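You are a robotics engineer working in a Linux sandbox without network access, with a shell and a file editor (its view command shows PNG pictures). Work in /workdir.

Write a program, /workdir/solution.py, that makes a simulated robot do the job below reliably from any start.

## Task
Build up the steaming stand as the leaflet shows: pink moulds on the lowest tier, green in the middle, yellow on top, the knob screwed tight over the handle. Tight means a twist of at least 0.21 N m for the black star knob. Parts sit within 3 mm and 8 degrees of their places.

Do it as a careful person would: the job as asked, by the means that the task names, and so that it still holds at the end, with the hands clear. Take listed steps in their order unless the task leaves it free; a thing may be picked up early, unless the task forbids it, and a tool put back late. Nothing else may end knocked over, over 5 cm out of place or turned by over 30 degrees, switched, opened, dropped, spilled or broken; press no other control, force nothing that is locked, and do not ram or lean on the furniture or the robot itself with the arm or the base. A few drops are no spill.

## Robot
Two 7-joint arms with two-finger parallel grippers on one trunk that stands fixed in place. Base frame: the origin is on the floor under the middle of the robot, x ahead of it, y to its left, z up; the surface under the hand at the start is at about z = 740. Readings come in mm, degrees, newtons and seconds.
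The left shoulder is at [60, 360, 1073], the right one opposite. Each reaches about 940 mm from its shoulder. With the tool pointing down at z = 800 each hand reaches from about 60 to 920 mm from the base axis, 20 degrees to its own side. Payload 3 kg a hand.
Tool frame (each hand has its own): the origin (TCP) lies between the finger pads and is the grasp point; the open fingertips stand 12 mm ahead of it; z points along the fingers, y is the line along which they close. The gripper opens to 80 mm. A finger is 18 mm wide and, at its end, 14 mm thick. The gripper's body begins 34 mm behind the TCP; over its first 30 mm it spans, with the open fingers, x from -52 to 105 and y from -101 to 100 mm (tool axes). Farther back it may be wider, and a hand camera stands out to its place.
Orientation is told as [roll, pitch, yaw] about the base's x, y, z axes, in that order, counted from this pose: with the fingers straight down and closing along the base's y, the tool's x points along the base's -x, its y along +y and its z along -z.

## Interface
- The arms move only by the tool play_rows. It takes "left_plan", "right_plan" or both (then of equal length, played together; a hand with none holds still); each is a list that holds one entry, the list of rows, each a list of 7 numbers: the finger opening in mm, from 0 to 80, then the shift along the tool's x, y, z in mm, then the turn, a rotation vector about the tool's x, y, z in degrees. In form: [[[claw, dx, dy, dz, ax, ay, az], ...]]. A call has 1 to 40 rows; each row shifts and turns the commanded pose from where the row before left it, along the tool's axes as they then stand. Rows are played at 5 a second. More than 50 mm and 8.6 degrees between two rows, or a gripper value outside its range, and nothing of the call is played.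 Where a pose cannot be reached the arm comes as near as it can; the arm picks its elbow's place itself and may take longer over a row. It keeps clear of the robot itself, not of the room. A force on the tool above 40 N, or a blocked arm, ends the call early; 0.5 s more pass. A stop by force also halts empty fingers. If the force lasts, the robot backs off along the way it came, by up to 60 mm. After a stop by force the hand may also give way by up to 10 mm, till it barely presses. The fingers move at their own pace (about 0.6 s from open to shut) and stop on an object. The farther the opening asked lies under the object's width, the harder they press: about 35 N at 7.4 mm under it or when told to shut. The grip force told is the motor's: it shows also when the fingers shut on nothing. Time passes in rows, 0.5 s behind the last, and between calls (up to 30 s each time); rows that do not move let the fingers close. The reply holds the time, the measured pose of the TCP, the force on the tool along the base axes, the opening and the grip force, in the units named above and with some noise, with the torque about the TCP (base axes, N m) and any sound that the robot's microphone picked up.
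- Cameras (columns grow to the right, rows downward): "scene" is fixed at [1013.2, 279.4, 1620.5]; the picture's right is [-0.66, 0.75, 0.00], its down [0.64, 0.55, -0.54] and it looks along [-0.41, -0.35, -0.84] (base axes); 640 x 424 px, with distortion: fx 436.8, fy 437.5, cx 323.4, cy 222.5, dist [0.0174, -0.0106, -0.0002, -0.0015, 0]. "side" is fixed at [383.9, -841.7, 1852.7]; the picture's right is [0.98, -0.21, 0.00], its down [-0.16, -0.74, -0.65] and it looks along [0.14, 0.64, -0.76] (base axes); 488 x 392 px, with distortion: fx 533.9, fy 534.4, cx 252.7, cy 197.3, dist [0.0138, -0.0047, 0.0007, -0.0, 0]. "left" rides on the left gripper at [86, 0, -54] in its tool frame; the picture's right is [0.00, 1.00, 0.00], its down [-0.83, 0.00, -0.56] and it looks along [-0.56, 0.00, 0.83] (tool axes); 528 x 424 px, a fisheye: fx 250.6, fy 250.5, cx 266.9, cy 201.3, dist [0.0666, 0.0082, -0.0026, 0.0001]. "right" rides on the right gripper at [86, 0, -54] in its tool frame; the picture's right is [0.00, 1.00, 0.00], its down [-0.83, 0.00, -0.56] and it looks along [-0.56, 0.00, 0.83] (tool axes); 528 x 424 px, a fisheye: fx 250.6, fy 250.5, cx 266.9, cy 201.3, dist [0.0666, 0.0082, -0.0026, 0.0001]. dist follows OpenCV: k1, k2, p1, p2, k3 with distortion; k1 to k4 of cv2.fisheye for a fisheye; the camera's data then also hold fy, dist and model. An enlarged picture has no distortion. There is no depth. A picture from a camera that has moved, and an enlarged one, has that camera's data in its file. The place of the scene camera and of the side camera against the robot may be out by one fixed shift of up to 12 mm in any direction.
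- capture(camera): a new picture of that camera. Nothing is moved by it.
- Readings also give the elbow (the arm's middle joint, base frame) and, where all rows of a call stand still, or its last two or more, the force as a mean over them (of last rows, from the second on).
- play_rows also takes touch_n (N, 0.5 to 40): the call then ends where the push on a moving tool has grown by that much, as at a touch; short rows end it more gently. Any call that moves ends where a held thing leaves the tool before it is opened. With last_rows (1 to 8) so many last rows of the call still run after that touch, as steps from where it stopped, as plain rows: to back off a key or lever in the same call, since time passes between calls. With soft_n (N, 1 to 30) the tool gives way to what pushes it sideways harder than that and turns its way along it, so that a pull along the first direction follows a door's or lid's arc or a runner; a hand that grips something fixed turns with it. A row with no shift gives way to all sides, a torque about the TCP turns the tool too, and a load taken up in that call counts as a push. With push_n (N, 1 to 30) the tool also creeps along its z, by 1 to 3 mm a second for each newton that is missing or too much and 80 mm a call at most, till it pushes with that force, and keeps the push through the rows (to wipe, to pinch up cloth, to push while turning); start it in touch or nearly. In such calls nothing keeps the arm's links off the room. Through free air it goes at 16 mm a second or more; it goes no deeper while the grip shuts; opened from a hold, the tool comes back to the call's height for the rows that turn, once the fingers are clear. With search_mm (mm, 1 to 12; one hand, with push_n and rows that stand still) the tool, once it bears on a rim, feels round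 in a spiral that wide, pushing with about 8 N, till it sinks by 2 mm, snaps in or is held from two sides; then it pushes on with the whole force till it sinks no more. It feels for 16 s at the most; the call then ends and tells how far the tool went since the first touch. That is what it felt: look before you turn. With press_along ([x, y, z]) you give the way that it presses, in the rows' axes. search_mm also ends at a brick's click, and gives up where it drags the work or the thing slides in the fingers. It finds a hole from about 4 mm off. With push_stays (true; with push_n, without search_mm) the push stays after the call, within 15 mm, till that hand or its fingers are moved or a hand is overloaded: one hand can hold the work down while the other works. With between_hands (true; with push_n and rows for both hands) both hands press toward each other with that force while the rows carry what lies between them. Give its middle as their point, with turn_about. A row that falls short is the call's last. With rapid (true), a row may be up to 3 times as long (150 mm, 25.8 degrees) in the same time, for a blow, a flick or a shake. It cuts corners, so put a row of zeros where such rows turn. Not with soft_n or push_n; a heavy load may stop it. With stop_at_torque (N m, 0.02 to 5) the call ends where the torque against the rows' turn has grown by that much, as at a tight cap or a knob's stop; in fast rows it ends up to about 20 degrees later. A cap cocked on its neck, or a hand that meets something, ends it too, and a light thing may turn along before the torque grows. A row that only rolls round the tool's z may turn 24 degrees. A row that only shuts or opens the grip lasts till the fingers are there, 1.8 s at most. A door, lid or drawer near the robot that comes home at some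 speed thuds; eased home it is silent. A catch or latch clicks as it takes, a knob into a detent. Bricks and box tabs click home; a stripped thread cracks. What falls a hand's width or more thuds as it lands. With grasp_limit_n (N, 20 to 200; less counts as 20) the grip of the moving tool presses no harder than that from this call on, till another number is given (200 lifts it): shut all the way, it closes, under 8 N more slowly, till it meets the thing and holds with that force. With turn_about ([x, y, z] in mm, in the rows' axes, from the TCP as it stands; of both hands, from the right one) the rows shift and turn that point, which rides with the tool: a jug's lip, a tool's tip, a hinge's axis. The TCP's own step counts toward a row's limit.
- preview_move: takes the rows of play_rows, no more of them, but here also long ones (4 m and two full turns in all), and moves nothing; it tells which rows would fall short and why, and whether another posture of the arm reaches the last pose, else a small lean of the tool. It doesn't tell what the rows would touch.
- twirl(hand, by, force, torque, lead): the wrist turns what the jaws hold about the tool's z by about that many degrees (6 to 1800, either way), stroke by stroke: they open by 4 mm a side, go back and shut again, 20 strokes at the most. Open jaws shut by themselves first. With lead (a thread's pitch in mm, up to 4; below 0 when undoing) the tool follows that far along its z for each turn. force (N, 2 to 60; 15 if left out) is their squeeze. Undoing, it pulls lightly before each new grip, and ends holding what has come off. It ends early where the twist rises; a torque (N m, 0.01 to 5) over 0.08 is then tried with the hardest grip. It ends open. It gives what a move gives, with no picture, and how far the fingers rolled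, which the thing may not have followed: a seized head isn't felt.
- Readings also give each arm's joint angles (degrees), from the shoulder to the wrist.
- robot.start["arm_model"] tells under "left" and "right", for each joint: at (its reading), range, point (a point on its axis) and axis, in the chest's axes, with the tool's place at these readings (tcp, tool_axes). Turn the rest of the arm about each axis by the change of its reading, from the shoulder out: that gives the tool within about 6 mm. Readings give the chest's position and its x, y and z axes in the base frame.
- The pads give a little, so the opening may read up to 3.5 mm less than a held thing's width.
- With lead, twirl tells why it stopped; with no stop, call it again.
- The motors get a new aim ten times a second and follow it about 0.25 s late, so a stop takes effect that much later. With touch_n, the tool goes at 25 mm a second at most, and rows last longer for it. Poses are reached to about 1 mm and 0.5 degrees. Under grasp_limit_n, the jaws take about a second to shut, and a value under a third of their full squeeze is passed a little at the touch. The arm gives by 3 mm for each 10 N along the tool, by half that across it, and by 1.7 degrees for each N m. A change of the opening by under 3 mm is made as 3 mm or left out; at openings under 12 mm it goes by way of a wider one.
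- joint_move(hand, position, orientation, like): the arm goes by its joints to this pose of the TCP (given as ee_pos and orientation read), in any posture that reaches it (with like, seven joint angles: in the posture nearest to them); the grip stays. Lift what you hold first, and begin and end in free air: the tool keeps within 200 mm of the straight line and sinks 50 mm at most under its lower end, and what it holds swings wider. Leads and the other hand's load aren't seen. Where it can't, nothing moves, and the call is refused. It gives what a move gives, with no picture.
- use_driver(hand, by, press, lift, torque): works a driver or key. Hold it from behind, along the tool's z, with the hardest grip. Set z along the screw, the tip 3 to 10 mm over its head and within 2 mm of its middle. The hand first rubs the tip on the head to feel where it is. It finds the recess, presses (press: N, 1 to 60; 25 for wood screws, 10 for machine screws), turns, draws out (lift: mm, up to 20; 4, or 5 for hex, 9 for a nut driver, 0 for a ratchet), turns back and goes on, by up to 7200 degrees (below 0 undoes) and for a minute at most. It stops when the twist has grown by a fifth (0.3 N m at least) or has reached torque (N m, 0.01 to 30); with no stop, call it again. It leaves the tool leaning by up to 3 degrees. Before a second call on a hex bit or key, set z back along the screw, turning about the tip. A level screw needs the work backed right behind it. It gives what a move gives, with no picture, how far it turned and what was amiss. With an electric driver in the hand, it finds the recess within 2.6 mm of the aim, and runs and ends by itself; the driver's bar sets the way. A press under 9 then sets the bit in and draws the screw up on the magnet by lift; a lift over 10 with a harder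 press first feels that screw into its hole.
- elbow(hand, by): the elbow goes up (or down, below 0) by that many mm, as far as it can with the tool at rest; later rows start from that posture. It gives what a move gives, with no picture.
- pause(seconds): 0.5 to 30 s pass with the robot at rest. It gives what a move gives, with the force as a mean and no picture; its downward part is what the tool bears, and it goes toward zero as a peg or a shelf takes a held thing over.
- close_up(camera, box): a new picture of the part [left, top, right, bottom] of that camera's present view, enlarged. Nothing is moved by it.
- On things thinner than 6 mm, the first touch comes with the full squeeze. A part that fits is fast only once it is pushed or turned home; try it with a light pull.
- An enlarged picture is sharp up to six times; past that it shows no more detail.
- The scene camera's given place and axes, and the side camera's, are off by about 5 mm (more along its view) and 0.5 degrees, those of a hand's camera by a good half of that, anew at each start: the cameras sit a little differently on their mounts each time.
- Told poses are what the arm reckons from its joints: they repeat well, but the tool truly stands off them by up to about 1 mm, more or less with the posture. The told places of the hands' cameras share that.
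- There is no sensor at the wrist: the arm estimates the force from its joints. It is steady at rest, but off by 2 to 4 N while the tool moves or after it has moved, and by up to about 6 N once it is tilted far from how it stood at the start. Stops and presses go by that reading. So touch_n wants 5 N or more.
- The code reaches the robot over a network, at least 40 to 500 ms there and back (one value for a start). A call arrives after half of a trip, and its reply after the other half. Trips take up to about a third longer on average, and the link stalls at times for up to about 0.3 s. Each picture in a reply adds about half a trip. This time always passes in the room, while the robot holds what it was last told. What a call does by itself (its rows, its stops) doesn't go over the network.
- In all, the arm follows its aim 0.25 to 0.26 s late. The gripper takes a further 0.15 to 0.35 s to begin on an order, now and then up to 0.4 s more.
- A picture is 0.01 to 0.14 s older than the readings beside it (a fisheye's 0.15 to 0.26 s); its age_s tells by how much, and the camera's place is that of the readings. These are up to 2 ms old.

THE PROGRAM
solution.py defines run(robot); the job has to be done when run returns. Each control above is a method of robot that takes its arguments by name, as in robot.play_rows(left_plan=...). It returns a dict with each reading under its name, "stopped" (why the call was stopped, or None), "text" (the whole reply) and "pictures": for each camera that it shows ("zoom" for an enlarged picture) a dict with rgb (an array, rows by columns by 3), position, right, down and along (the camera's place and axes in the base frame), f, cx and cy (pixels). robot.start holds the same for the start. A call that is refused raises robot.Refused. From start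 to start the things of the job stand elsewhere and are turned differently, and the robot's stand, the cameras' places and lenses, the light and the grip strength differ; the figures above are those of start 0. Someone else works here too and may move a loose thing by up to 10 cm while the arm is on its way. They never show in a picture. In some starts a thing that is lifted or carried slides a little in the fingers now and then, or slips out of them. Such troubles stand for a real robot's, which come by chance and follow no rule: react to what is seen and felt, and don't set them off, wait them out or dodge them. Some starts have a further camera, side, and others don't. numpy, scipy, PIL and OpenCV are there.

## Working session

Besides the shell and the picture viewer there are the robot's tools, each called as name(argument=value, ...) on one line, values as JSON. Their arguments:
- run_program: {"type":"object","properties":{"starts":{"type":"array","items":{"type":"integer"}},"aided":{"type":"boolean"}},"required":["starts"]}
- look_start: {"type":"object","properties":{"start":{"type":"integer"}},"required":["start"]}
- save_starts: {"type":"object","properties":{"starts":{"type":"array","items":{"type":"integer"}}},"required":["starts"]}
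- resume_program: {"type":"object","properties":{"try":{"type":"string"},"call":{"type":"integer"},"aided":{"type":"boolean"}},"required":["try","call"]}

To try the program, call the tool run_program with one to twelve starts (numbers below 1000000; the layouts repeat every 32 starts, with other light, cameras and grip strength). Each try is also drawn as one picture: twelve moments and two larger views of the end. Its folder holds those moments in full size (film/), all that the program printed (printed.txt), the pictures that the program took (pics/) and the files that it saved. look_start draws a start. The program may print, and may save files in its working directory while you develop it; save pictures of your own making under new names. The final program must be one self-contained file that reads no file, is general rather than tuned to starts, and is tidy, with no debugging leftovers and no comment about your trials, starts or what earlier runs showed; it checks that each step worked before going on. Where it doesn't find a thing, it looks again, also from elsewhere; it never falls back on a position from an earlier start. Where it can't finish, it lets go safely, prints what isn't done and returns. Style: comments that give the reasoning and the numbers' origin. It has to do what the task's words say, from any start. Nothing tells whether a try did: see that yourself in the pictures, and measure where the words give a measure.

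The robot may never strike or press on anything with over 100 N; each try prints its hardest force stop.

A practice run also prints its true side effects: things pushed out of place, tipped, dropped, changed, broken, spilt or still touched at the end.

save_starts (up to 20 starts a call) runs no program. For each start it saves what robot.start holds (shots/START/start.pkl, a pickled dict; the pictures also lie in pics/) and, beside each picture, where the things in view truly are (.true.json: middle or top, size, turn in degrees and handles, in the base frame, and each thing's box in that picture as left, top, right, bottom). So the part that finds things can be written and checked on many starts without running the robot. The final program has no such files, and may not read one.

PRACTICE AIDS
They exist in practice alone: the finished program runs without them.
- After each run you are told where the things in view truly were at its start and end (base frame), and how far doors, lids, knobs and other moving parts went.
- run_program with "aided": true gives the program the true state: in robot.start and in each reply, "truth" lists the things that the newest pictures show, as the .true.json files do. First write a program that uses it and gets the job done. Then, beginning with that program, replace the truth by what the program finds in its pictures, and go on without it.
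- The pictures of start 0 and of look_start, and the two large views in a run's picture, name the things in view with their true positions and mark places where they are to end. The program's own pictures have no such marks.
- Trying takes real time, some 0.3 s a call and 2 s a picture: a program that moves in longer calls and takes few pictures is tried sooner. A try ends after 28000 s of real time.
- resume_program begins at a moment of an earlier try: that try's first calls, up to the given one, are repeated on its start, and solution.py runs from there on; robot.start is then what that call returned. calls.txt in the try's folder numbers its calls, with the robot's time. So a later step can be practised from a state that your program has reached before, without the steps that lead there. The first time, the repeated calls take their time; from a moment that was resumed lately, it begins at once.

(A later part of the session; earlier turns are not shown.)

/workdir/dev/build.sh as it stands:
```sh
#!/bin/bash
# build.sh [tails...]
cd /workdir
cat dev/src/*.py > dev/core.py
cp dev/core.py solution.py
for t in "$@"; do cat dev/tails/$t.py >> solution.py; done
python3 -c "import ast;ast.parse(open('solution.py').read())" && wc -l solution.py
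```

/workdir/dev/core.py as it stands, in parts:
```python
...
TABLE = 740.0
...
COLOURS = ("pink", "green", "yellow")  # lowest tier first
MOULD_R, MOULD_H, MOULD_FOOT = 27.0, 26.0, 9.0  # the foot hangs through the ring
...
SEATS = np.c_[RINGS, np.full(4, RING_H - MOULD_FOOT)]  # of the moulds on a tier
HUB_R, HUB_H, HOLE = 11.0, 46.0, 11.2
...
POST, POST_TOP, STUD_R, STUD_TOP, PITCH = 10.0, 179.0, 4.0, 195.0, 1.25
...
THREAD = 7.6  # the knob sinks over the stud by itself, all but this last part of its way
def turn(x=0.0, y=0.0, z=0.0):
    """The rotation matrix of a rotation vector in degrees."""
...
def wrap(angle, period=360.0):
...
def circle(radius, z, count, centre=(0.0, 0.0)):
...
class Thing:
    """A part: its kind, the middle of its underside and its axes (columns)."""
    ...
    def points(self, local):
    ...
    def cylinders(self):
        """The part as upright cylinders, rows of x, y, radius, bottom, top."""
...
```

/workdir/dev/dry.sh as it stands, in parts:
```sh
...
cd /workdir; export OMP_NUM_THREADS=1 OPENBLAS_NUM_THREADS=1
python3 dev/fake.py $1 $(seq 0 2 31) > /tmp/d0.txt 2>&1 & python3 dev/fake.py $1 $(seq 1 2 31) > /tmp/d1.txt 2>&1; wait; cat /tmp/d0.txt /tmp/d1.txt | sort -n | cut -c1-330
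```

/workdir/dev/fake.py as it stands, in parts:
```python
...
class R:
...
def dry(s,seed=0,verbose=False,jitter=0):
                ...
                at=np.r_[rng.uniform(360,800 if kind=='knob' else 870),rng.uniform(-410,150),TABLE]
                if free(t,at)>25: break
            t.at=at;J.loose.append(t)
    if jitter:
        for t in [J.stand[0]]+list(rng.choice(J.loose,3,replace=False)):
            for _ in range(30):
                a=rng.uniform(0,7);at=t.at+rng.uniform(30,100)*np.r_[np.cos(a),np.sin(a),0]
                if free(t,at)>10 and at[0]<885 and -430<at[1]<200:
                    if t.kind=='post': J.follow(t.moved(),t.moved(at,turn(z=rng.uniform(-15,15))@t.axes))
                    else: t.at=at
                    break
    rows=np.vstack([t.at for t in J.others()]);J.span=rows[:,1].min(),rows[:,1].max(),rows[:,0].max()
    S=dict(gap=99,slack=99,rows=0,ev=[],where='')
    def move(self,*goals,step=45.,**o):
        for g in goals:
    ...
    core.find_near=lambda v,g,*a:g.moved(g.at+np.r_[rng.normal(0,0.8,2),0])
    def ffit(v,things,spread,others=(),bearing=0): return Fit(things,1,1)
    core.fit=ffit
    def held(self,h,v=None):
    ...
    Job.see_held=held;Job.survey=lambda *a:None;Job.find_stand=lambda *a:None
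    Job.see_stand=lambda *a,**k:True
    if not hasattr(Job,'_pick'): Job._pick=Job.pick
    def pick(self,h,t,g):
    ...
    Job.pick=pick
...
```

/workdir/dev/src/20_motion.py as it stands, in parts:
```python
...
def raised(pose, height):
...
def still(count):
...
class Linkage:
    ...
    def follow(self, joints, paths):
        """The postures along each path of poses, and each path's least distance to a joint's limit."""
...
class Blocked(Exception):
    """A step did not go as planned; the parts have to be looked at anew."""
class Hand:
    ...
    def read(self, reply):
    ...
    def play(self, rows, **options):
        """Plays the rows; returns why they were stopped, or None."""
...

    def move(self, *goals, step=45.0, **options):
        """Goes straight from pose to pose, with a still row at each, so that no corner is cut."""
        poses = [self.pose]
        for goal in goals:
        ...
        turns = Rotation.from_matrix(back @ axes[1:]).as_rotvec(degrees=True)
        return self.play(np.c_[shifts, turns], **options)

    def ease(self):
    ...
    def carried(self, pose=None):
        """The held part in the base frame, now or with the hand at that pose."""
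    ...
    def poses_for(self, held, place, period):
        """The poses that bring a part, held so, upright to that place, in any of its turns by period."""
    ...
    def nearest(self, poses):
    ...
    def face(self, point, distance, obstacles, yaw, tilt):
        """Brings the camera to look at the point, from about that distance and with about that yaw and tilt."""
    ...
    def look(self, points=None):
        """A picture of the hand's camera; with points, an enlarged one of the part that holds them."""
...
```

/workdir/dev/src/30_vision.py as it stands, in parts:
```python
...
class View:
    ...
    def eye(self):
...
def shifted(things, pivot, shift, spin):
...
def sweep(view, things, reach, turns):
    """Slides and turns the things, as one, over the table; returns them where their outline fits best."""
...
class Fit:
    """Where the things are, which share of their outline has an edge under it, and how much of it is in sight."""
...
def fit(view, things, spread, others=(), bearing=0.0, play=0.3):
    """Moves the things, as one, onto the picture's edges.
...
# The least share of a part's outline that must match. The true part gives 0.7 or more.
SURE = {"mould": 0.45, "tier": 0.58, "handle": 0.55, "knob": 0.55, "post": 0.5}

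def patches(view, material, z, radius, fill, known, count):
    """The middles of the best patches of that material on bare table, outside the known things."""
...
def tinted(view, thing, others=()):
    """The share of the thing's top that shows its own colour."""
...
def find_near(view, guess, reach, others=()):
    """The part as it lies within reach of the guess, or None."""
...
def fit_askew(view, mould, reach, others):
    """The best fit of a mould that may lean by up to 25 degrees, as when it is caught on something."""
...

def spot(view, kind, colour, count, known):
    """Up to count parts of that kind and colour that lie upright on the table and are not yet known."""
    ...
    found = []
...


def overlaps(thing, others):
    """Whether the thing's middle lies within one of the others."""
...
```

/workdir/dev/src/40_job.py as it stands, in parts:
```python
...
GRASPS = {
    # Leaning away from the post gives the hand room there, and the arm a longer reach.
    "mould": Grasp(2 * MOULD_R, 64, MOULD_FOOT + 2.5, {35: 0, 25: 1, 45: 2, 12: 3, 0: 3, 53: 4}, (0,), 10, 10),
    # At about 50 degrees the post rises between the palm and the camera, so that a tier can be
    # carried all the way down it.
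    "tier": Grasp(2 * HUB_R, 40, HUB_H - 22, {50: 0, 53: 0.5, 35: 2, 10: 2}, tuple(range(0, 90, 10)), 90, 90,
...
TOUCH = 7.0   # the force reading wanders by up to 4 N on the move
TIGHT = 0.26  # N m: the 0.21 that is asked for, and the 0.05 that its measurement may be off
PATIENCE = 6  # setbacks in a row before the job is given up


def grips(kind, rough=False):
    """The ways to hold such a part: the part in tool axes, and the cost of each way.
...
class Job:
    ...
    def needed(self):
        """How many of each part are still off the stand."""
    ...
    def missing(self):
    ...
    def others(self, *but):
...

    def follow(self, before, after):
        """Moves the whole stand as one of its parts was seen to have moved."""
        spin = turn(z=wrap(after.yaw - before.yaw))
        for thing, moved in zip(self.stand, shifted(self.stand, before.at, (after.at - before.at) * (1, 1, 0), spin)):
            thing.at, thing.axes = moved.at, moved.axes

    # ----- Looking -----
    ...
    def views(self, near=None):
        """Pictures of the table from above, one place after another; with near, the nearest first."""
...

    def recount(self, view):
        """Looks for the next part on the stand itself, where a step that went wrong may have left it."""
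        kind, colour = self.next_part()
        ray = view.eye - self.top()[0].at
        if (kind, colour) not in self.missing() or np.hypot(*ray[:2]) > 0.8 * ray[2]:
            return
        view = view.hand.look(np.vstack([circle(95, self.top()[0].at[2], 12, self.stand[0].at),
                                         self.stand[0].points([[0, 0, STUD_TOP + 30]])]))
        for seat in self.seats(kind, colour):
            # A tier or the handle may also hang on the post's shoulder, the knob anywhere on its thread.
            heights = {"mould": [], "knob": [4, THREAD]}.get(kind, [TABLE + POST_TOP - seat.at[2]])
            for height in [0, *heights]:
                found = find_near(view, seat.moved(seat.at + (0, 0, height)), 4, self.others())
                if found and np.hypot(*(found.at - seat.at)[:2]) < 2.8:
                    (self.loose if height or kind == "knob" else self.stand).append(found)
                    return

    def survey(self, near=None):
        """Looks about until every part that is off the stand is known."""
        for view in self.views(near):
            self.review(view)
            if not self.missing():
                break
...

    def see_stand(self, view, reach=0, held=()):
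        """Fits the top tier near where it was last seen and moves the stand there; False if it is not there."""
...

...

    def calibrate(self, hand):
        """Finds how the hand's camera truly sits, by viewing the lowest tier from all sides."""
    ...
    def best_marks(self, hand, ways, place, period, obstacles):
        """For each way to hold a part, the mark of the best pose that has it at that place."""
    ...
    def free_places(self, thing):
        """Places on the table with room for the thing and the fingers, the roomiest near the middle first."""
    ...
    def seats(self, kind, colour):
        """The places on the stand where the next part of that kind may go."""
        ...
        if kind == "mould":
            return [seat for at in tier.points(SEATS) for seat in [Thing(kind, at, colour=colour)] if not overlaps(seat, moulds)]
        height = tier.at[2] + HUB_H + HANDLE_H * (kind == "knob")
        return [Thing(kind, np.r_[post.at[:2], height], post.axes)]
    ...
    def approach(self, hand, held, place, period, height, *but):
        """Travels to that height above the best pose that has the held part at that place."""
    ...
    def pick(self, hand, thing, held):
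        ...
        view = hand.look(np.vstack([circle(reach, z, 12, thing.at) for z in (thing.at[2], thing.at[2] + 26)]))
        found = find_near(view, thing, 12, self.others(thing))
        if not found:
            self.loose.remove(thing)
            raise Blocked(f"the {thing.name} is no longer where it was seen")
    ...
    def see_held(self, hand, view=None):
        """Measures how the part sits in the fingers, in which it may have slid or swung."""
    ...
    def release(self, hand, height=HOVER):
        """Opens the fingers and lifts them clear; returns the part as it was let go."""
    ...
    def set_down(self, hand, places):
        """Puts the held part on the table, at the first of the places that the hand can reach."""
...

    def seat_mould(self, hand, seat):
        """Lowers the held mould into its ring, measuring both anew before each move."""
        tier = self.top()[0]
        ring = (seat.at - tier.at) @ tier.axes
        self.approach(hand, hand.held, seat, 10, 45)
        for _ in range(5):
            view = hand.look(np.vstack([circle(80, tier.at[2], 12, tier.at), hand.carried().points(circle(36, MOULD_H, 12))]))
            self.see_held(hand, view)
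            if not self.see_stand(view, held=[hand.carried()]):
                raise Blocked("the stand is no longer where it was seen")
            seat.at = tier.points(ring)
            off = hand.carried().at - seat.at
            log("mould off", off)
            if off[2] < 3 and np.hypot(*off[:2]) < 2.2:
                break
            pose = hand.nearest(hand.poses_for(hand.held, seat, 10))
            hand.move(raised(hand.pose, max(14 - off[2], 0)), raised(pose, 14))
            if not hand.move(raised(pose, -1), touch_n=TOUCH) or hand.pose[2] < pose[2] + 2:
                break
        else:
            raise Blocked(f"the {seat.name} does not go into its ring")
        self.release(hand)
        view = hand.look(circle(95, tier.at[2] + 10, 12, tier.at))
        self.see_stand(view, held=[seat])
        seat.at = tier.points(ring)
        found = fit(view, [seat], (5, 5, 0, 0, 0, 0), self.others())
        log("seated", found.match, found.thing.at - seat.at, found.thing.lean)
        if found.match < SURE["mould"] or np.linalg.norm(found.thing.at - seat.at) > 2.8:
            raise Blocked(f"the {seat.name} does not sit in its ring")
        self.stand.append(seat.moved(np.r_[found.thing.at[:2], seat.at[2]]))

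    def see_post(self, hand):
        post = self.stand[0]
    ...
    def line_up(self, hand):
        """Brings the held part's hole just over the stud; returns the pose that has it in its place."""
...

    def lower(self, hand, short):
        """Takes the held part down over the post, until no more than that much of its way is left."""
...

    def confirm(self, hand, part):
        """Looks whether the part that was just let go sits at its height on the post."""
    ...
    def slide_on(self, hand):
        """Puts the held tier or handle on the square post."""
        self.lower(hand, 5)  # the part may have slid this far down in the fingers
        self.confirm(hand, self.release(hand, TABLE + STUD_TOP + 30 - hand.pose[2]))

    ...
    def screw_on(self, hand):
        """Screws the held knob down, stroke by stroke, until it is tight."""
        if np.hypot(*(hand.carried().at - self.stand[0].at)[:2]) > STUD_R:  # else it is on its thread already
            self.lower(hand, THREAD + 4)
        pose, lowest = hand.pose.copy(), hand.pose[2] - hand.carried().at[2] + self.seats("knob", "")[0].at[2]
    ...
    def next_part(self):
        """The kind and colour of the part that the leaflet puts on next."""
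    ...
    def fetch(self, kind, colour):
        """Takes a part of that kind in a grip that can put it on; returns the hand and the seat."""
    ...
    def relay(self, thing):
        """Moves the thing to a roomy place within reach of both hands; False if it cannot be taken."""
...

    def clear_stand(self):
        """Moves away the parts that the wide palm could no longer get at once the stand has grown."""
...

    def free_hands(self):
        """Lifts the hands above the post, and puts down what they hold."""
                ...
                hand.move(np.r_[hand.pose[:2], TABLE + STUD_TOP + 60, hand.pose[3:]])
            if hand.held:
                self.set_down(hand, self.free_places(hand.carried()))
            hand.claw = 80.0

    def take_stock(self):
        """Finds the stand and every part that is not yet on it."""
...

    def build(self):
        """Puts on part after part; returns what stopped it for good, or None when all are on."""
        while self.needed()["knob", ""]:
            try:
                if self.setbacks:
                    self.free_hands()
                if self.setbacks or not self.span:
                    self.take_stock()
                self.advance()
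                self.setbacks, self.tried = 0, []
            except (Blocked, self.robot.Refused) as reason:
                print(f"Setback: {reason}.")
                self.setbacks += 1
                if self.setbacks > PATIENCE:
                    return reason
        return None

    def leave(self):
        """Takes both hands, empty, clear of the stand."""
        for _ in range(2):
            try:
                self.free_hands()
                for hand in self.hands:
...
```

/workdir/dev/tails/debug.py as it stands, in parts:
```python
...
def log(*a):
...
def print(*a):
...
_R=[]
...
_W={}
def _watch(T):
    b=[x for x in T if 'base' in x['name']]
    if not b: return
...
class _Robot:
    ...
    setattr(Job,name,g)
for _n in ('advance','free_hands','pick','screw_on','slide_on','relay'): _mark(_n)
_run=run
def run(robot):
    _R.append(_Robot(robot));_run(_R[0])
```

```bash
cd /workdir; grep -h -B3 -A3 "TOUCH" runs/025_start9/log.txt runs/025_start5/log.txt runs/030_start5/log.txt runs/031_start5/log.txt | grep -v WATCH | cut -c1-200 | tail -70; cat dev/tails/t4.py
```

```text
  play c398 left 1  -> [459.4   19.6  766.16  55.06  35.5 ] w 63.8 F [-2.5  0.1 -0.5] J [ 63  35 -15 122 -40  42 -41] 
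  play c399 left 3  -> [459.3   20.1  821.56  55.06  35.5 ] w 63.8 F [-1.9  0.6 -3.8] J [ 63  27 -14 124 -40  47 -44] 
--
== free_hands c479 t=883
  play c480 right 3  -> [683.2  -66.9  995.11  70.09  35.  ] w 52.9 F [-0.9  1.3 -0.3] J [ 19  21   4 109  46  34  97] 
  play c481 right 8  -> [460.3   -1.8  822.31 109.59  35.3 ] w 52.9 F [0.1 0.9 0.3] J [ 19  25  18 130  60  31  52] 
  play c482 right 3 {'touch_n': 7.0} -> [461.    -2.7  766.31 109.54  35.2 ] w 52.9 F [-3.  -0.5  3.1] J [ 18  34  19 126  64  26  44] stopped in row 3 (right hand): TOUCH
  play c483 right 1  -> [460.9   -2.7  766.31 109.54  35.2 ] w 63.8 F [-3.2 -0.4  2.6] J [ 18  34  19 126  64  26  44] 
  play c484 right 1  -> [461.    -2.7  766.31 109.54  35.2 ] w 63.8 F [-3.2 -0.5  2.7] J [ 18  34  19 126  64  26  44] 
  play c485 right 3  -> [461.1   -2.8  820.81 109.54  35.2 ] w 63.8 F [-0.5  0.3  0.9] J [ 18  25  18 130  60  30  51] 
--
  play c594 right 3  -> [784.7  -44.8  994.41  79.83  44.8 ] w 52.9 F [-4.9  0.9  1.3] J [21 40 -5 79 57 52 84] 
   SOUND ['heard: thud, thud']
  play c595 right 9  -> [500.3   37.7  821.81 109.91  44.8 ] w 52.9 F [-3.4  0.5  0.6] J [ 27  32   7 118  69  43  45] 
  play c596 right 3 {'touch_n': 7.0} -> [501.5   37.4  767.21 109.89  44.7 ] w 52.9 F [-2.9  1.2  1.8] J [ 26  39   8 114  72  40  40] stopped in row 3 (right hand): TOUCH
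  play c597 right 1  -> [501.5   37.3  767.11 109.89  44.7 ] w 63.8 F [-3.   1.1  1.4] J [ 26  39   8 114  72  40  40] 
  play c598 right 1  -> [501.5   37.3  767.11 109.89  44.7 ] w 63.8 F [-3.   1.1  1.5] J [ 26  39   8 114  72  40  40] 
  play c599 right 3  -> [501.5   36.8  821.61 109.89  44.7 ] w 63.8 F [-1.5  1.1  0.3] J [ 27  32   8 118  69  42  45] 
--
fit 38 right tier 3 m 0.8 s 0.62 at [698.84  32.16 768.  ] yaw 11.42 lean 0.0 d [-0.26  1.37 -0.  ]
mould off [-1.02 -1.1  44.73]
  play c73 right 4  -> [667.4  -17.6  801.94  99.06  35.7 ] w 52.8 F [-0.7 -1.   0.5] J [13 47 13 95 43 39 69] 
  play c74 right 2 {'touch_n': 7.0} -> [667.5  -17.2  787.94  99.12  35.7 ] w 52.8 F [-0.8 -3.2  0.7] J [13 49 13 94 43 38 68] stopped in row 2 (right hand): TOUCH
  play c75 right 1  -> [667.5  -17.2  787.94  99.12  35.7 ] w 63.8 F [-0.8 -3.2  0.6] J [13 49 13 94 43 38 68] 
  play c76 right 1  -> [667.5  -17.2  787.94  99.12  35.7 ] w 63.8 F [-0.7 -3.2  0.6] J [13 49 13 94 43 38 68] 
  play c77 right 3  -> [667.   -16.9  843.04  99.12  35.7 ] w 63.8 F [-1.7 -2.6  0.1] J [13 42 12 97 42 42 71] 
--
fit 44 right tier 4 m 0.75 s 0.53 at [698.45  32.37 768.  ] yaw 11.36 lean 0.0 d [-0.55 -0.51 -0.  ]
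mould off [ 0.91  0.04 44.58]
  play c87 right 4  -> [745.5   -0.5  802.24 110.08  35.9 ] w 52.8 F [-1.6 -1.3  0.2] J [13 65 13 61 28 59 73] 
  play c88 right 2 {'touch_n': 7.0} -> [746.2   -0.6  788.64 110.36  35.7 ] w 52.8 F [-1.7 -1.9  2.2] J [13 67 13 58 28 59 73] stopped in row 2 (right hand): TOUCH
  play c89 right 1  -> [746.2   -0.6  788.64 110.36  35.7 ] w 63.8 F [-1.9 -2.   1.8] J [13 67 13 59 28 59 73] 
  play c90 right 1  -> [746.3   -0.6  788.64 110.36  35.7 ] w 63.8 F [-1.7 -1.9  1.8] J [13 67 13 59 28 59 73] 
  play c91 right 3  -> [746.1   -1.2  843.64 110.36  35.7 ] w 63.8 F [-1.2 -1.3  0.3] J [13 61 13 62 28 62 75] 
--
== free_hands c244 t=441
  play c245 left 3  -> [747.6    1.9  995.35  10.2   -0.1 ] w 52.0 F [0.1 0.3 0.3] J [  15   52   23   53  -19   78 -136] 
  play c246 left 14  -> [460.1  -59.7  825.65   5.8    0.8 ] w 52.0 F [0.5 0.1 0.1] J [  20   30   26  120  -24   34 -111] 
  play c247 left 3 {'touch_n': 7.0} -> [461.8  -60.3  772.25   5.3    0.8 ] w 52.0 F [0.  0.3 1.8] J [  23   38   22  118  -29   29 -108] stopped in row 3 (left hand): TOUCH
  play c248 left 1  -> [461.7  -60.3  772.25   5.3    0.8 ] w 64.0 F [-0.1  0.3  1.7] J [  23   38   22  118  -29   29 -108] 
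  play c249 left 1  -> [461.8  -60.3  772.25   5.3    0.8 ] w 64.0 F [-0.2  0.3  1.8] J [  23   38   22  118  -29   29 -108] 
  play c250 left 3  -> [461.7  -60.   826.55   5.3    0.8 ] w 64.0 F [-1.1  0.7  0.4] J [  20   31   26  120  -25   34 -111] 
--
fit 126 left handle 1 m 0.67 s 0.84 at [653.13  50.9  947.62] yaw 13.4 lean 0.39 d [ 0.36 -0.05 -0.18]
fit 127 left post 1 m 0.96 s 0.92 at [700.02  31.5  740.  ] yaw 12.25 lean 0.0 d [ 0.5   1.64 -0.  ]
  play c292 left 5  -> [699.9   31.7  959.85  11.97  35.3 ] w 24.5 F [ 0.  -0.6  0.8] J [ 20  28  10 103 -56  32 -96] 
  play c293 left 2 {'touch_n': 7.0} -> [699.6   31.9  934.65  11.9   34.9 ] w 24.8 F [-0.6 -0.7  0.9] J [ 20  31  10 103 -58  31 -94] stopped in row 1 (left hand): TOUCH
left 7.56
   CALL play_rows {'push_n': 8, 'search_mm': 2.5, 'press_along': [-0.572145873445516, -0.0, 0.8201518758737723]} | None | left joints allow a turn about the tool's z of: [120.0, -280.0] the left tool 
  play c294 left 2 {'push_n': 8, 'search_mm': 2.5} -> [700.5   32.6  922.25  12.02  35.3 ] w 24.8 F [3.4 2.7 8.2] J [ 21  32   9 102 -60  30 -92] 
--
fit 131 right knob 1 m 0.85 s 0.93 at [745.85 -17.58 947.48] yaw -47.42 lean 0.4 d [0.33 0.46 0.87]
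fit 132 right post 1 m 0.95 s 0.88 at [700.21  33.2  740.  ] yaw 10.44 lean 0.0 d [ 0.19  1.7  -0.  ]
  play c311 right 5  -> [699.7   32.7  959.14 130.4    0.2 ] w 29.0 F [ 1.5 -0.5  1.1] J [ 51  48 -30  69  24  69  70] 
  play c312 right 2 {'touch_n': 7.0} -> [699.7   32.7  947.24 130.4    0.1 ] w 29.0 F [ 0.4 -1.2  2.9] J [ 51  48 -30  70  24  68  70] stopped in row 1 (right hand): TOUCH
left 8.39
   CALL play_rows {'stop_at_torque': 0.3, 'push_n': 15, 'push_stays': True} | None | right joints allow a turn about the tool's z of: [40.0, -310.0]
  play c313 right 4 {'stop_at_torque': 0.3, 'push_n': 15, 'push_stays': True} -> [699.8   32.8  947.14 116.4    0.1 ] w 29.0 F [-3.3 -3.  14. ] J [ 52  49 -32  70  25  68  84] 
--
fit 3 left post 1 m 0.95 s 0.92 at [699.66  31.39 740.  ] yaw 12.13 lean 0.0 d [ 0.14  1.53 -0.  ]
  play c292 left 5  -> [699.    30.6  956.95  12.73  35.6 ] w 24.8 F [-0.4 -0.5  0.2] J [ 20  29  10 103 -56  33 -95] 
  play c294 left 2 {'touch_n': 7.0} -> [698.8   32.3  933.05  12.57  35.5 ] w 24.8 F [ 0.  -1.  -0.6] J [ 21  31   9 103 -59  32 -92] stopped in row 1 (left hand): TOUCH
left 8.75
   CALL play_rows {'push_n': 8, 'search_mm': 2.5, 'press_along': [-0.5807029557109398, 0.004262679408711084, 0.8141043586622276]} | None | left joints allow a turn about the tool's z of: [120.0, -280.
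--
fit 8 right post 1 m 0.85 s 0.88 at [701.83  33.03 740.  ] yaw 13.14 lean 0.0 d [2.17 1.63 0.  ]
  play c317 right 5  -> [700.4   32.2  959.54 132.9    0.1 ] w 29.0 F [ 1.1 -2.   1.9] J [ 50  48 -28  69  22  69  69] 
  play c319 right 2 {'touch_n': 7.0} -> [701.7   32.2  947.34 132.9    0.  ] w 29.0 F [2.4 0.4 1.8] J [ 50  48 -28  70  22  68  68] stopped in row 1 (right hand): TOUCH
left 8.1
   CALL play_rows {'stop_at_torque': 0.3, 'push_n': 15, 'push_stays': True} | None | right joints allow a turn about the tool's z of: [40.0, -310.0]

def run(robot):
    robot=_Robot(robot);J=_restore(robot,'/workdir/runs/025_start5/state288.pkl')
    h=J.hands[1];h.move(np.array([700,32,1000,12,35.]));p0=h.pose.copy();A=h.axes.copy();cum=np.zeros(3)
    def go(d,n=1,tail=0,**o):
        nonlocal cum
        cum=cum+d;h.play(np.vstack([np.tile(np.r_[A.T@np.array(d,float)/n,0,0,0],(n,1)),still(tail)]),**o)
        log('E',np.array(d,float),n,tail,'err',h.pose[:3]-p0[:3]-cum,h.pose[3:]-p0[3:],'F',h.force)
    for k in range(3): go((0,0,0))
    for k in range(6): go((0,0,-2))
    for k in range(6): go((0.5,0,0))
    for k in range(6): go((0,-0.5,0))
    for k in range(4): go((0,0,2),1,3)
    for k in range(4): go((0,0,-0.1),1,1)
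    for k in range(4): go((0,0,30*(-1)**k),1,1)
    for k in range(4): go((0,0,30*(-1)**k),8,1)
    for k in range(4): go((0,0,-4),1,1,touch_n=7)
```

```bash
cd /workdir; mkdir -p dev/bak; cp -r dev/src dev/bak/src_ctxN; python3 - <<'EOF'
import re
def sub(path, old, new, count=1):
    s=open(path).read()
    assert s.count(old)>=1, (path, old[:60])
    assert count!=1 or s.count(old)==1, (path, old[:60], s.count(old))
    open(path,'w').write(s.replace(old,new))
M='dev/src/20_motion.py';V='dev/src/30_vision.py';J='dev/src/40_job.py'
sub(M,'''    def move(self, *goals, step=45.0, **options):
        """Goes straight from pose to pose, with a still row at each, so that no corner is cut."""
''','''    def move(self, *goals, step=45.0, **options):
        """Goes straight from pose to pose. A still row at each keeps the corners sharp; more let the arm settle."""
''')
sub(M,'''        return self.play(np.c_[shifts, turns], **options)
''','''        return self.play(np.vstack([np.c_[shifts, turns], still(3)]), **options)

    def rub(self, radius):
        """Slides the held part once round a small circle on what it rests on; 1.2 mm of give press with 4 N."""
        middle = raised(self.pose, -1.2)
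        ring = middle + np.pad(circle(radius, 0, 12), ((0, 0), (0, 2)))
        self.move(*ring, ring[0], middle)
''')
sub(V,'''SURE = {"mould": 0.45, "tier": 0.58, "handle": 0.55, "knob": 0.55, "post": 0.5}''',
'''SURE = {"mould": 0.45, "tier": 0.58, "handle": 0.55, "knob": 0.55, "post": 0.5, "stand": 0.62}''')
sub(V,'''def spot(view, kind, colour, count, known):''','''def find_askew(view, guess, reach, others):
    """A mould that may be caught on its ring, as an upright one at the guess's height; or None."""
    found = fit_askew(view, guess, reach, others)
    if found.sight < 0.45 or found.match < SURE["mould"] or tinted(view, found.thing, others) < 0.4:
        return None
    # One picture tells the line of sight to its top far better than the distance.
    ray = found.thing.points([0, 0, MOULD_H]) - view.eye
    top = view.eye + ray * (guess.at[2] + MOULD_H - view.eye[2]) / ray[2]
    return guess.moved(top - (0, 0, MOULD_H))


def seated(view, mould, others):
    """Whether the mould lies level in its place, as far as this picture shows it."""
    level = fit(view, [mould], (3, 3, 0, 0, 0, 0), others, play=0.6)
    if level.sight < 0.45:
        return True
    # An empty ring has much the same outline; only the colour tells them apart.
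    tint, off = tinted(view, level.thing, others), np.linalg.norm(level.thing.at - mould.at)
    log("seated", mould.colour, level.match, level.sight, tint, off)
    if level.match < SURE["mould"] or tint < 0.4 or off > 2.8:
        return False
    return level.match > 0.75 or fit_askew(view, mould, 8, others).match < level.match + 0.12


def spot(view, kind, colour, count, known):''')

sub(J,'''{35: 0, 25: 1, 45: 2, 12: 3, 0: 3, 53: 4}''','''{35: 0, 25: 1, 45: 2, 53: 4, 12: 6, 0: 7}''')
sub(J,'''TIGHT = 0.26 ''','''CAUGHT = 5.0  # by this much a mould lies higher when it is caught askew on its ring
TIGHT = 0.26 ''')
sub(J,'''    def follow(self, before, after):
        """Moves the whole stand as one of its parts was seen to have moved."""
        spin = turn(z=wrap(after.yaw - before.yaw))
        for thing, moved in zip(self.stand, shifted(self.stand, before.at, (after.at - before.at) * (1, 1, 0), spin)):
            thing.at, thing.axes = moved.at, moved.axes
''','''    def follow(self, part, seen):
        """Moves the stand to where one of its parts is now seen."""
        pivot, shift, angle = part.at, (seen.at - part.at) * (1, 1, 0), wrap(seen.yaw - part.yaw)
        # Only the fixed tier tells the post's turn well: a loose one has 7 degrees of play on it,
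        # and the post's own top is too small. Their small turns are not passed on.
        if part is self.stand[1] or np.linalg.norm(shift) > 5 or abs(angle) > 7:
            turning = self.stand
        else:
            turning = self.top() if part.kind == "tier" else []
        for thing in self.stand:
            moved, = shifted([thing], pivot, shift, turn(z=angle * (thing in turning)))
            thing.at, thing.axes = moved.at, moved.axes
''')
s=open(J).read()
a=s.index('    def recount(self, view):');b=s.index('    def survey(self')
s=s[:a]+'''    def recount(self, view):
        """Looks for the next part on the stand itself, where a step that went wrong may have left it."""
        kind, colour = self.next_part()
        ray = view.eye - self.top()[0].at
        if (kind, colour) not in self.missing() or np.hypot(*ray[:2]) > 0.8 * ray[2]:
            return
        view = view.hand.look(np.vstack([circle(95, self.top()[0].at[2], 12, self.stand[0].at),
                                         self.stand[0].points([[0, 0, STUD_TOP + 30]])]))
        for seat in self.seats(kind, colour):
            if kind == "mould":
                found = find_askew(view, seat.moved(seat.at + (0, 0, CAUGHT)), 30, self.others())
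                if found and not overlaps(found, self.top()[1:] + self.loose):
                    self.loose.append(found)
                continue
            # A tier or the handle may also hang on the post's shoulder, the knob anywhere on its thread.
            for height in (0, 4, THREAD) if kind == "knob" else (0, TABLE + POST_TOP - seat.at[2]):
                found = find_near(view, seat.moved(seat.at + (0, 0, height)), 4, self.others())
                if found and np.hypot(*(found.at - seat.at)[:2]) < 2.8:
                    (self.loose if height or kind == "knob" else self.stand).append(found)
                    return

'''+s[b:]
a=s.index('    def see_stand(self, view');b=s.index('    def calibrate(self')
s=s[:a]+'''    def fit_stand(self, view, top, others=()):
        """Fits the top tier with its moulds. These have a millimetre of play, and a loose tier rocks."""
        rock = 0 if self.top()[0] is self.stand[1] else 2
        return fit(view, top, (4, 4, 0, rock, rock, 4), others, play=1.2)

    def see_stand(self, view, more=()):
        """Finds the top tier close to where it was last seen, behind the further things that may hide it."""
        top = self.top()
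        found = self.fit_stand(view, top, self.others(*top) + list(more))
        if found.sight < 0.15 or found.match < SURE["stand"]:
            raise Blocked("the stand is no longer where it was seen")
        self.follow(top[0], found.thing)

    def search_stand(self, view):
        """Looks for the stand anywhere in the picture; False if it is not there."""
        top, best = self.top(), Fit([])
        for middle in patches(view, None, (TABLE + top[0].at[2]) / 2, 60, 0.4, [], 4):
            guess = shifted(top, top[0].at, (middle - top[0].at) * (1, 1, 0), np.eye(3))
            found = self.fit_stand(view, sweep(view, guess, 60, range(-44, 45, 4)))
            best = max(best, found, key=lambda each: each.match * each.sight)
        if best.match < 0.45:
            return False
        # Shifted by one ring, half of the outline still fits; so most of it has to be in sight.
        found = self.fit_stand(view.hand.look(circle(100, top[0].at[2] + 10, 12, best.thing.at)), best.things)
        if found.sight < 0.65 or found.match < SURE["stand"]:
            return False
        self.follow(top[0], found.thing)
        return True

    def find_stand(self):
        if not any(map(self.search_stand, self.views(self.stand[0].at if self.stand[0].at[0] else None))):
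            raise Blocked("the stand cannot be found")

    def inspect(self):
        """Checks a full tier from two sides, as a mould that is caught askew can look seated from one."""
        tier, *moulds = self.top()
        hands = sorted(self.hands, key=lambda hand: np.linalg.norm(hand.pose[:3] - tier.at))
        for tilt in (45, 0):
            hand = next((hand for hand in hands if self.face(hand, tier.at, 260, tilt=tilt)), None)
            if not hand:
                raise Blocked("neither camera can be brought over the stand")
            view = hand.look(circle(95, tier.at[2] + 10, 12, tier.at))
            self.see_stand(view)
            for mould in moulds:
                self.check_mould(view, mould)

    def check_mould(self, view, mould):
        """Counts a mould that does not sit in its ring as loose again."""
        if not seated(view, mould, self.others(mould)):
            self.stand.remove(mould)
            self.loose.append(mould.moved(mould.at + (0, 0, CAUGHT)))
            raise Blocked(f"a {mould.name} does not sit in its ring")

'''+s[b:]
a=s.index('    def seat_mould(self');b=s.index('    def see_post(self')
s=s[:a]+'''    def seat_mould(self, hand, seat):
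        """Lets the held mould drop the last of the way into its ring, measuring both anew before each move.

        Pressing on a loose tier would rattle the other moulds out. So the mould is let go with only
        the end of its tapered foot in the ring, which guides it in from 3 mm off.
        """
        tier, drop = self.top()[0], MOULD_FOOT - 1.5
        ring = (seat.at - tier.at) @ tier.axes
        self.approach(hand, hand.held, seat, 10, 45)
        for _ in range(5):
            view = hand.look(np.vstack([circle(80, tier.at[2], 12, tier.at),
                                        hand.carried().points(circle(36, MOULD_H, 12))]))
            self.see_held(hand, view)
            self.see_stand(view, [hand.carried()])
            seat.at = tier.points(ring)
            off = hand.carried().at - seat.at
            log("mould off", off)
            if off[2] < drop + 2.5 and np.hypot(*off[:2]) < 1.8:
                break
            pose = raised(hand.nearest(hand.poses_for(hand.held, seat, 10)), drop)
            if off[2] > drop + 15:
                hand.move(raised(pose, 15))
            hand.move(pose, touch_n=TOUCH)
        else:
            raise Blocked(f"the {seat.name} does not go into its ring")
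        self.release(hand)
        view = hand.look(circle(95, tier.at[2] + 10, 12, tier.at))
        self.see_stand(view, [seat])
        self.stand.append(seat.moved(tier.points(ring)))
        self.check_mould(view, self.stand[-1])

'''+s[b:]
a=s.index('    def lower(self, hand');b=s.index('    def confirm(self')
s=s[:a]+'''    def lower(self, hand, stop, enough):
        """Takes the held part down over the post to `stop` above its place, or at least to `enough`."""
        for _ in range(3):
            pose = self.line_up(hand)
            # The holes leave half a millimetre of play. Where the part comes to bear on the stud or on
            # the post's shoulder instead, it is rubbed there in growing circles until it drops in.
            for radius in (0, 0.7, 1.3, 1.9):
                if radius:
                    hand.rub(radius)
                hand.move(raised(pose, stop), touch_n=TOUCH)
                log("left", radius, hand.pose[2] - pose[2])
                if hand.pose[2] < pose[2] + enough:
                    return
            hand.move(raised(hand.pose, TABLE + STUD_TOP + 12 - hand.carried().at[2]))
        raise Blocked(f"the {hand.held.name} does not go down the post")

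'''+s[b:]
open(J,'w').write(s)
sub(J,'''        """Puts the held tier or handle on the square post."""
        self.lower(hand, 5)  # the part may have slid this far down in the fingers
''','''        """Puts the held tier or handle on the square post. It drops the last bit, so as not to press on a tier."""
        self.lower(hand, 4, 8.5)
''')
sub(J,'self.lower(hand, THREAD + 4)','self.lower(hand, 0, THREAD + 4)')
sub(J,'''        found = find_near(view, thing, 12, self.others(thing))
        if not found:
            self.loose.remove(thing)''','''        caught = thing.kind == "mould" and thing.at[2] > TABLE
        found = (find_askew if caught else find_near)(view, thing, 12, self.others(thing))
        if not found:
            self.loose.remove(thing)''')
sub(J,'''            return [seat for at in tier.points(SEATS) for seat in [Thing(kind, at, colour=colour)] if not overlaps(seat, moulds)]
''','''            seats = [Thing(kind, at, colour=colour) for at in tier.points(SEATS)]
            return [seat for seat in seats if not overlaps(seat, moulds + self.loose)]
''')
s=open(J).read()
a=s.index('    def clear_stand(self');b=s.index('    def free_hands(self')
s=s[:a]+'''    def crowded(self, thing):
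        """Whether the thing lies on the stand, or so close that the wide palm cannot get at it once that has grown."""
        distance = np.hypot(*(thing.at - self.stand[0].at)[:2])
        if not 100 < distance < 230:
            return STUD_R < distance <= 100
        level = COLOURS.index(thing.colour) if thing.colour else 1 if thing.kind == "tier" else 2
        tier = self.stand[1].moved(self.stand[1].at + (0, 0, level * HUB_H))
        grown = [self.stand[0], tier] + [Thing("mould", at) for at in tier.points(SEATS)]
        obstacles, ways = np.vstack([part.cylinders() for part in grown]), grips(thing.kind)
        marks = [self.best_marks(hand, ways, thing, GRASPS[thing.kind].period, obstacles) for hand in self.hands]
        return np.max(marks) < 11

    def advance(self):
        """Puts the next part on."""
        for thing in list(self.loose):
            if self.crowded(thing):
                self.relay(thing)
        kind, colour = self.next_part()
        hand, seat = self.fetch(kind, colour)
        if kind == "mould":
            self.seat_mould(hand, seat)
        elif kind == "knob":
            self.screw_on(hand)
        else:
            self.slide_on(hand)

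'''+s[b:]
a=s.index('    def build(self');b=s.index('    def leave(self')
s=s[:a]+'''    def build(self):
        """Puts on part after part; returns what stopped it for good, or None when all are on."""
        for _ in range(ATTEMPTS):
            try:
                if self.setbacks:
                    self.free_hands()
                if self.setbacks or not self.span:
                    self.take_stock()
                if len(self.top()) == 5:
                    self.inspect()
                if not any(self.needed().values()):
                    return None
                self.advance()
                self.setbacks, self.tried = 0, []
            except (Blocked, self.robot.Refused) as reason:
                print(f"Setback: {reason}.")
                self.setbacks += 1
                if self.setbacks > PATIENCE:
                    return reason
        return "parts keep coming off again"

'''+s[b:]
open(J,'w').write(s)
sub(J,'''PATIENCE = 6  # setbacks in a row before the job is given up
''','''PATIENCE = 6  # setbacks in a row before the job is given up
ATTEMPTS = 48  # in all, three for each part
''')
sub(J,'''            if hand.held:
                self.set_down(hand, self.free_places(hand.carried()))''','''            if hand.held:
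                self.search_stand(hand.look())
                self.set_down(hand, self.free_places(hand.carried()))''')
# debug tail: report things that move by themselves
D='dev/tails/debug.py'
sub(D,'''def _watch(T):
''','''_SEEN={}
def _moves(T):
    for x in T:
        c=np.array(x['centre'],float);old=_SEEN.setdefault(x['name'],[])
        if c[2]>770 and 'base' not in x['name']: continue
        d=min([np.linalg.norm(c-o) for o in old],default=0)
        if d>5 or not old:
            if old and ('mould' not in x['name'] or len(old)>=4) and ('tier' not in x['name'] or len(old)>=2): log(f'   NEWPLACE c{_C[0]} t={_T[0]:.0f}',x['name'],c,'tilt',x.get('tilt'),'nearest old',float(d))
            old.append(c)
def _watch(T):
    _moves(T)
''')
sub(D,'''    _R.append(_Robot(robot));_run(_R[0])''','''    _R.append(_Robot(robot));_moves(robot.start.get('truth',[]));_run(_R[0])''')
sub(D,"for _n in ('advance','free_hands','pick','screw_on','slide_on','relay')","for _n in ('advance','free_hands','pick','screw_on','slide_on','relay','inspect')")
F='dev/fake.py'
sub(F,"def ffit(v,things,spread,others=(),bearing=0): return Fit(things,1,1)","def ffit(v,things,spread,others=(),bearing=0,play=0): return Fit(things,1,1)")
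sub(F,"    Job.see_stand=lambda *a,**k:True\n","    Job.see_stand=Job.search_stand=lambda *a,**k:True;core.seated=lambda *a:True\n")
sub(F,"J.follow(t.moved(),t.moved(at","J.follow(t,t.moved(at")
EOF
dev/build.sh debug; timeout 550 python3 dev/fake.py 0 0 1 4 2>&1 | cut -c1-600
```

```text
1631 solution.py
0 ok gap 2.8 (tier) slack 15 rows 952 cpu 19 hL25 pR35 pR35 pL35 pL53 tL50 gL35 gR35 gR35 gL45 tR53 yR35 yL35 yR35 yL35 hR35 kR0 17
   slack -2.8 tier ['free_hands', 'build', 'dry'] left [848.   2. 778. 300.  53.] [848.   2. 995. 300.  53.] [ -2.  82.  46.  59.   5.  15. 109.] [ -6.  59.  45.  71.   7.  21. 122.]
   slack -0.6 tier ['travel', 'go', 'approach'] left [848.   2. 995. 300.  53.] [531. -21. 914. 270.  53.] [ -9.  57.  47.  77.   7.  19. 120.] [-38.  55.  71. 132.   6.   6.  98.]
1 ok gap 2.7 (tier) slack -3 rows 920 cpu 18 pL35 pR25 pR35 pL53 tR50 gR35 gR35 gR35 gL45 tL50 [the left arm finds no way with the tier.] tL53 [the left arm finds no way to the post with the tier.] tR53 yR35 yR25 yR35 yR35 hR35 kR0 20
4 FAIL no grip can put the handle on gap 2.3 (tier) slack 14 rows 986 cpu 36 pR35 pR35 pL35 pL53 tL50 gR35 gR35 gL35 gL45 tR53 yR25 yR0 yR35 yL35 kL0 [no grip can put the handle on.] kL0 [no grip can put the handle on.] kL0 [no grip can put the handle on.] kL0 [no grip can put the handle on.] kL0 [no grip can put the handle on.] kL0 [no grip can put the handle on.] kL0 [no grip can put the handle on.] 28
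```

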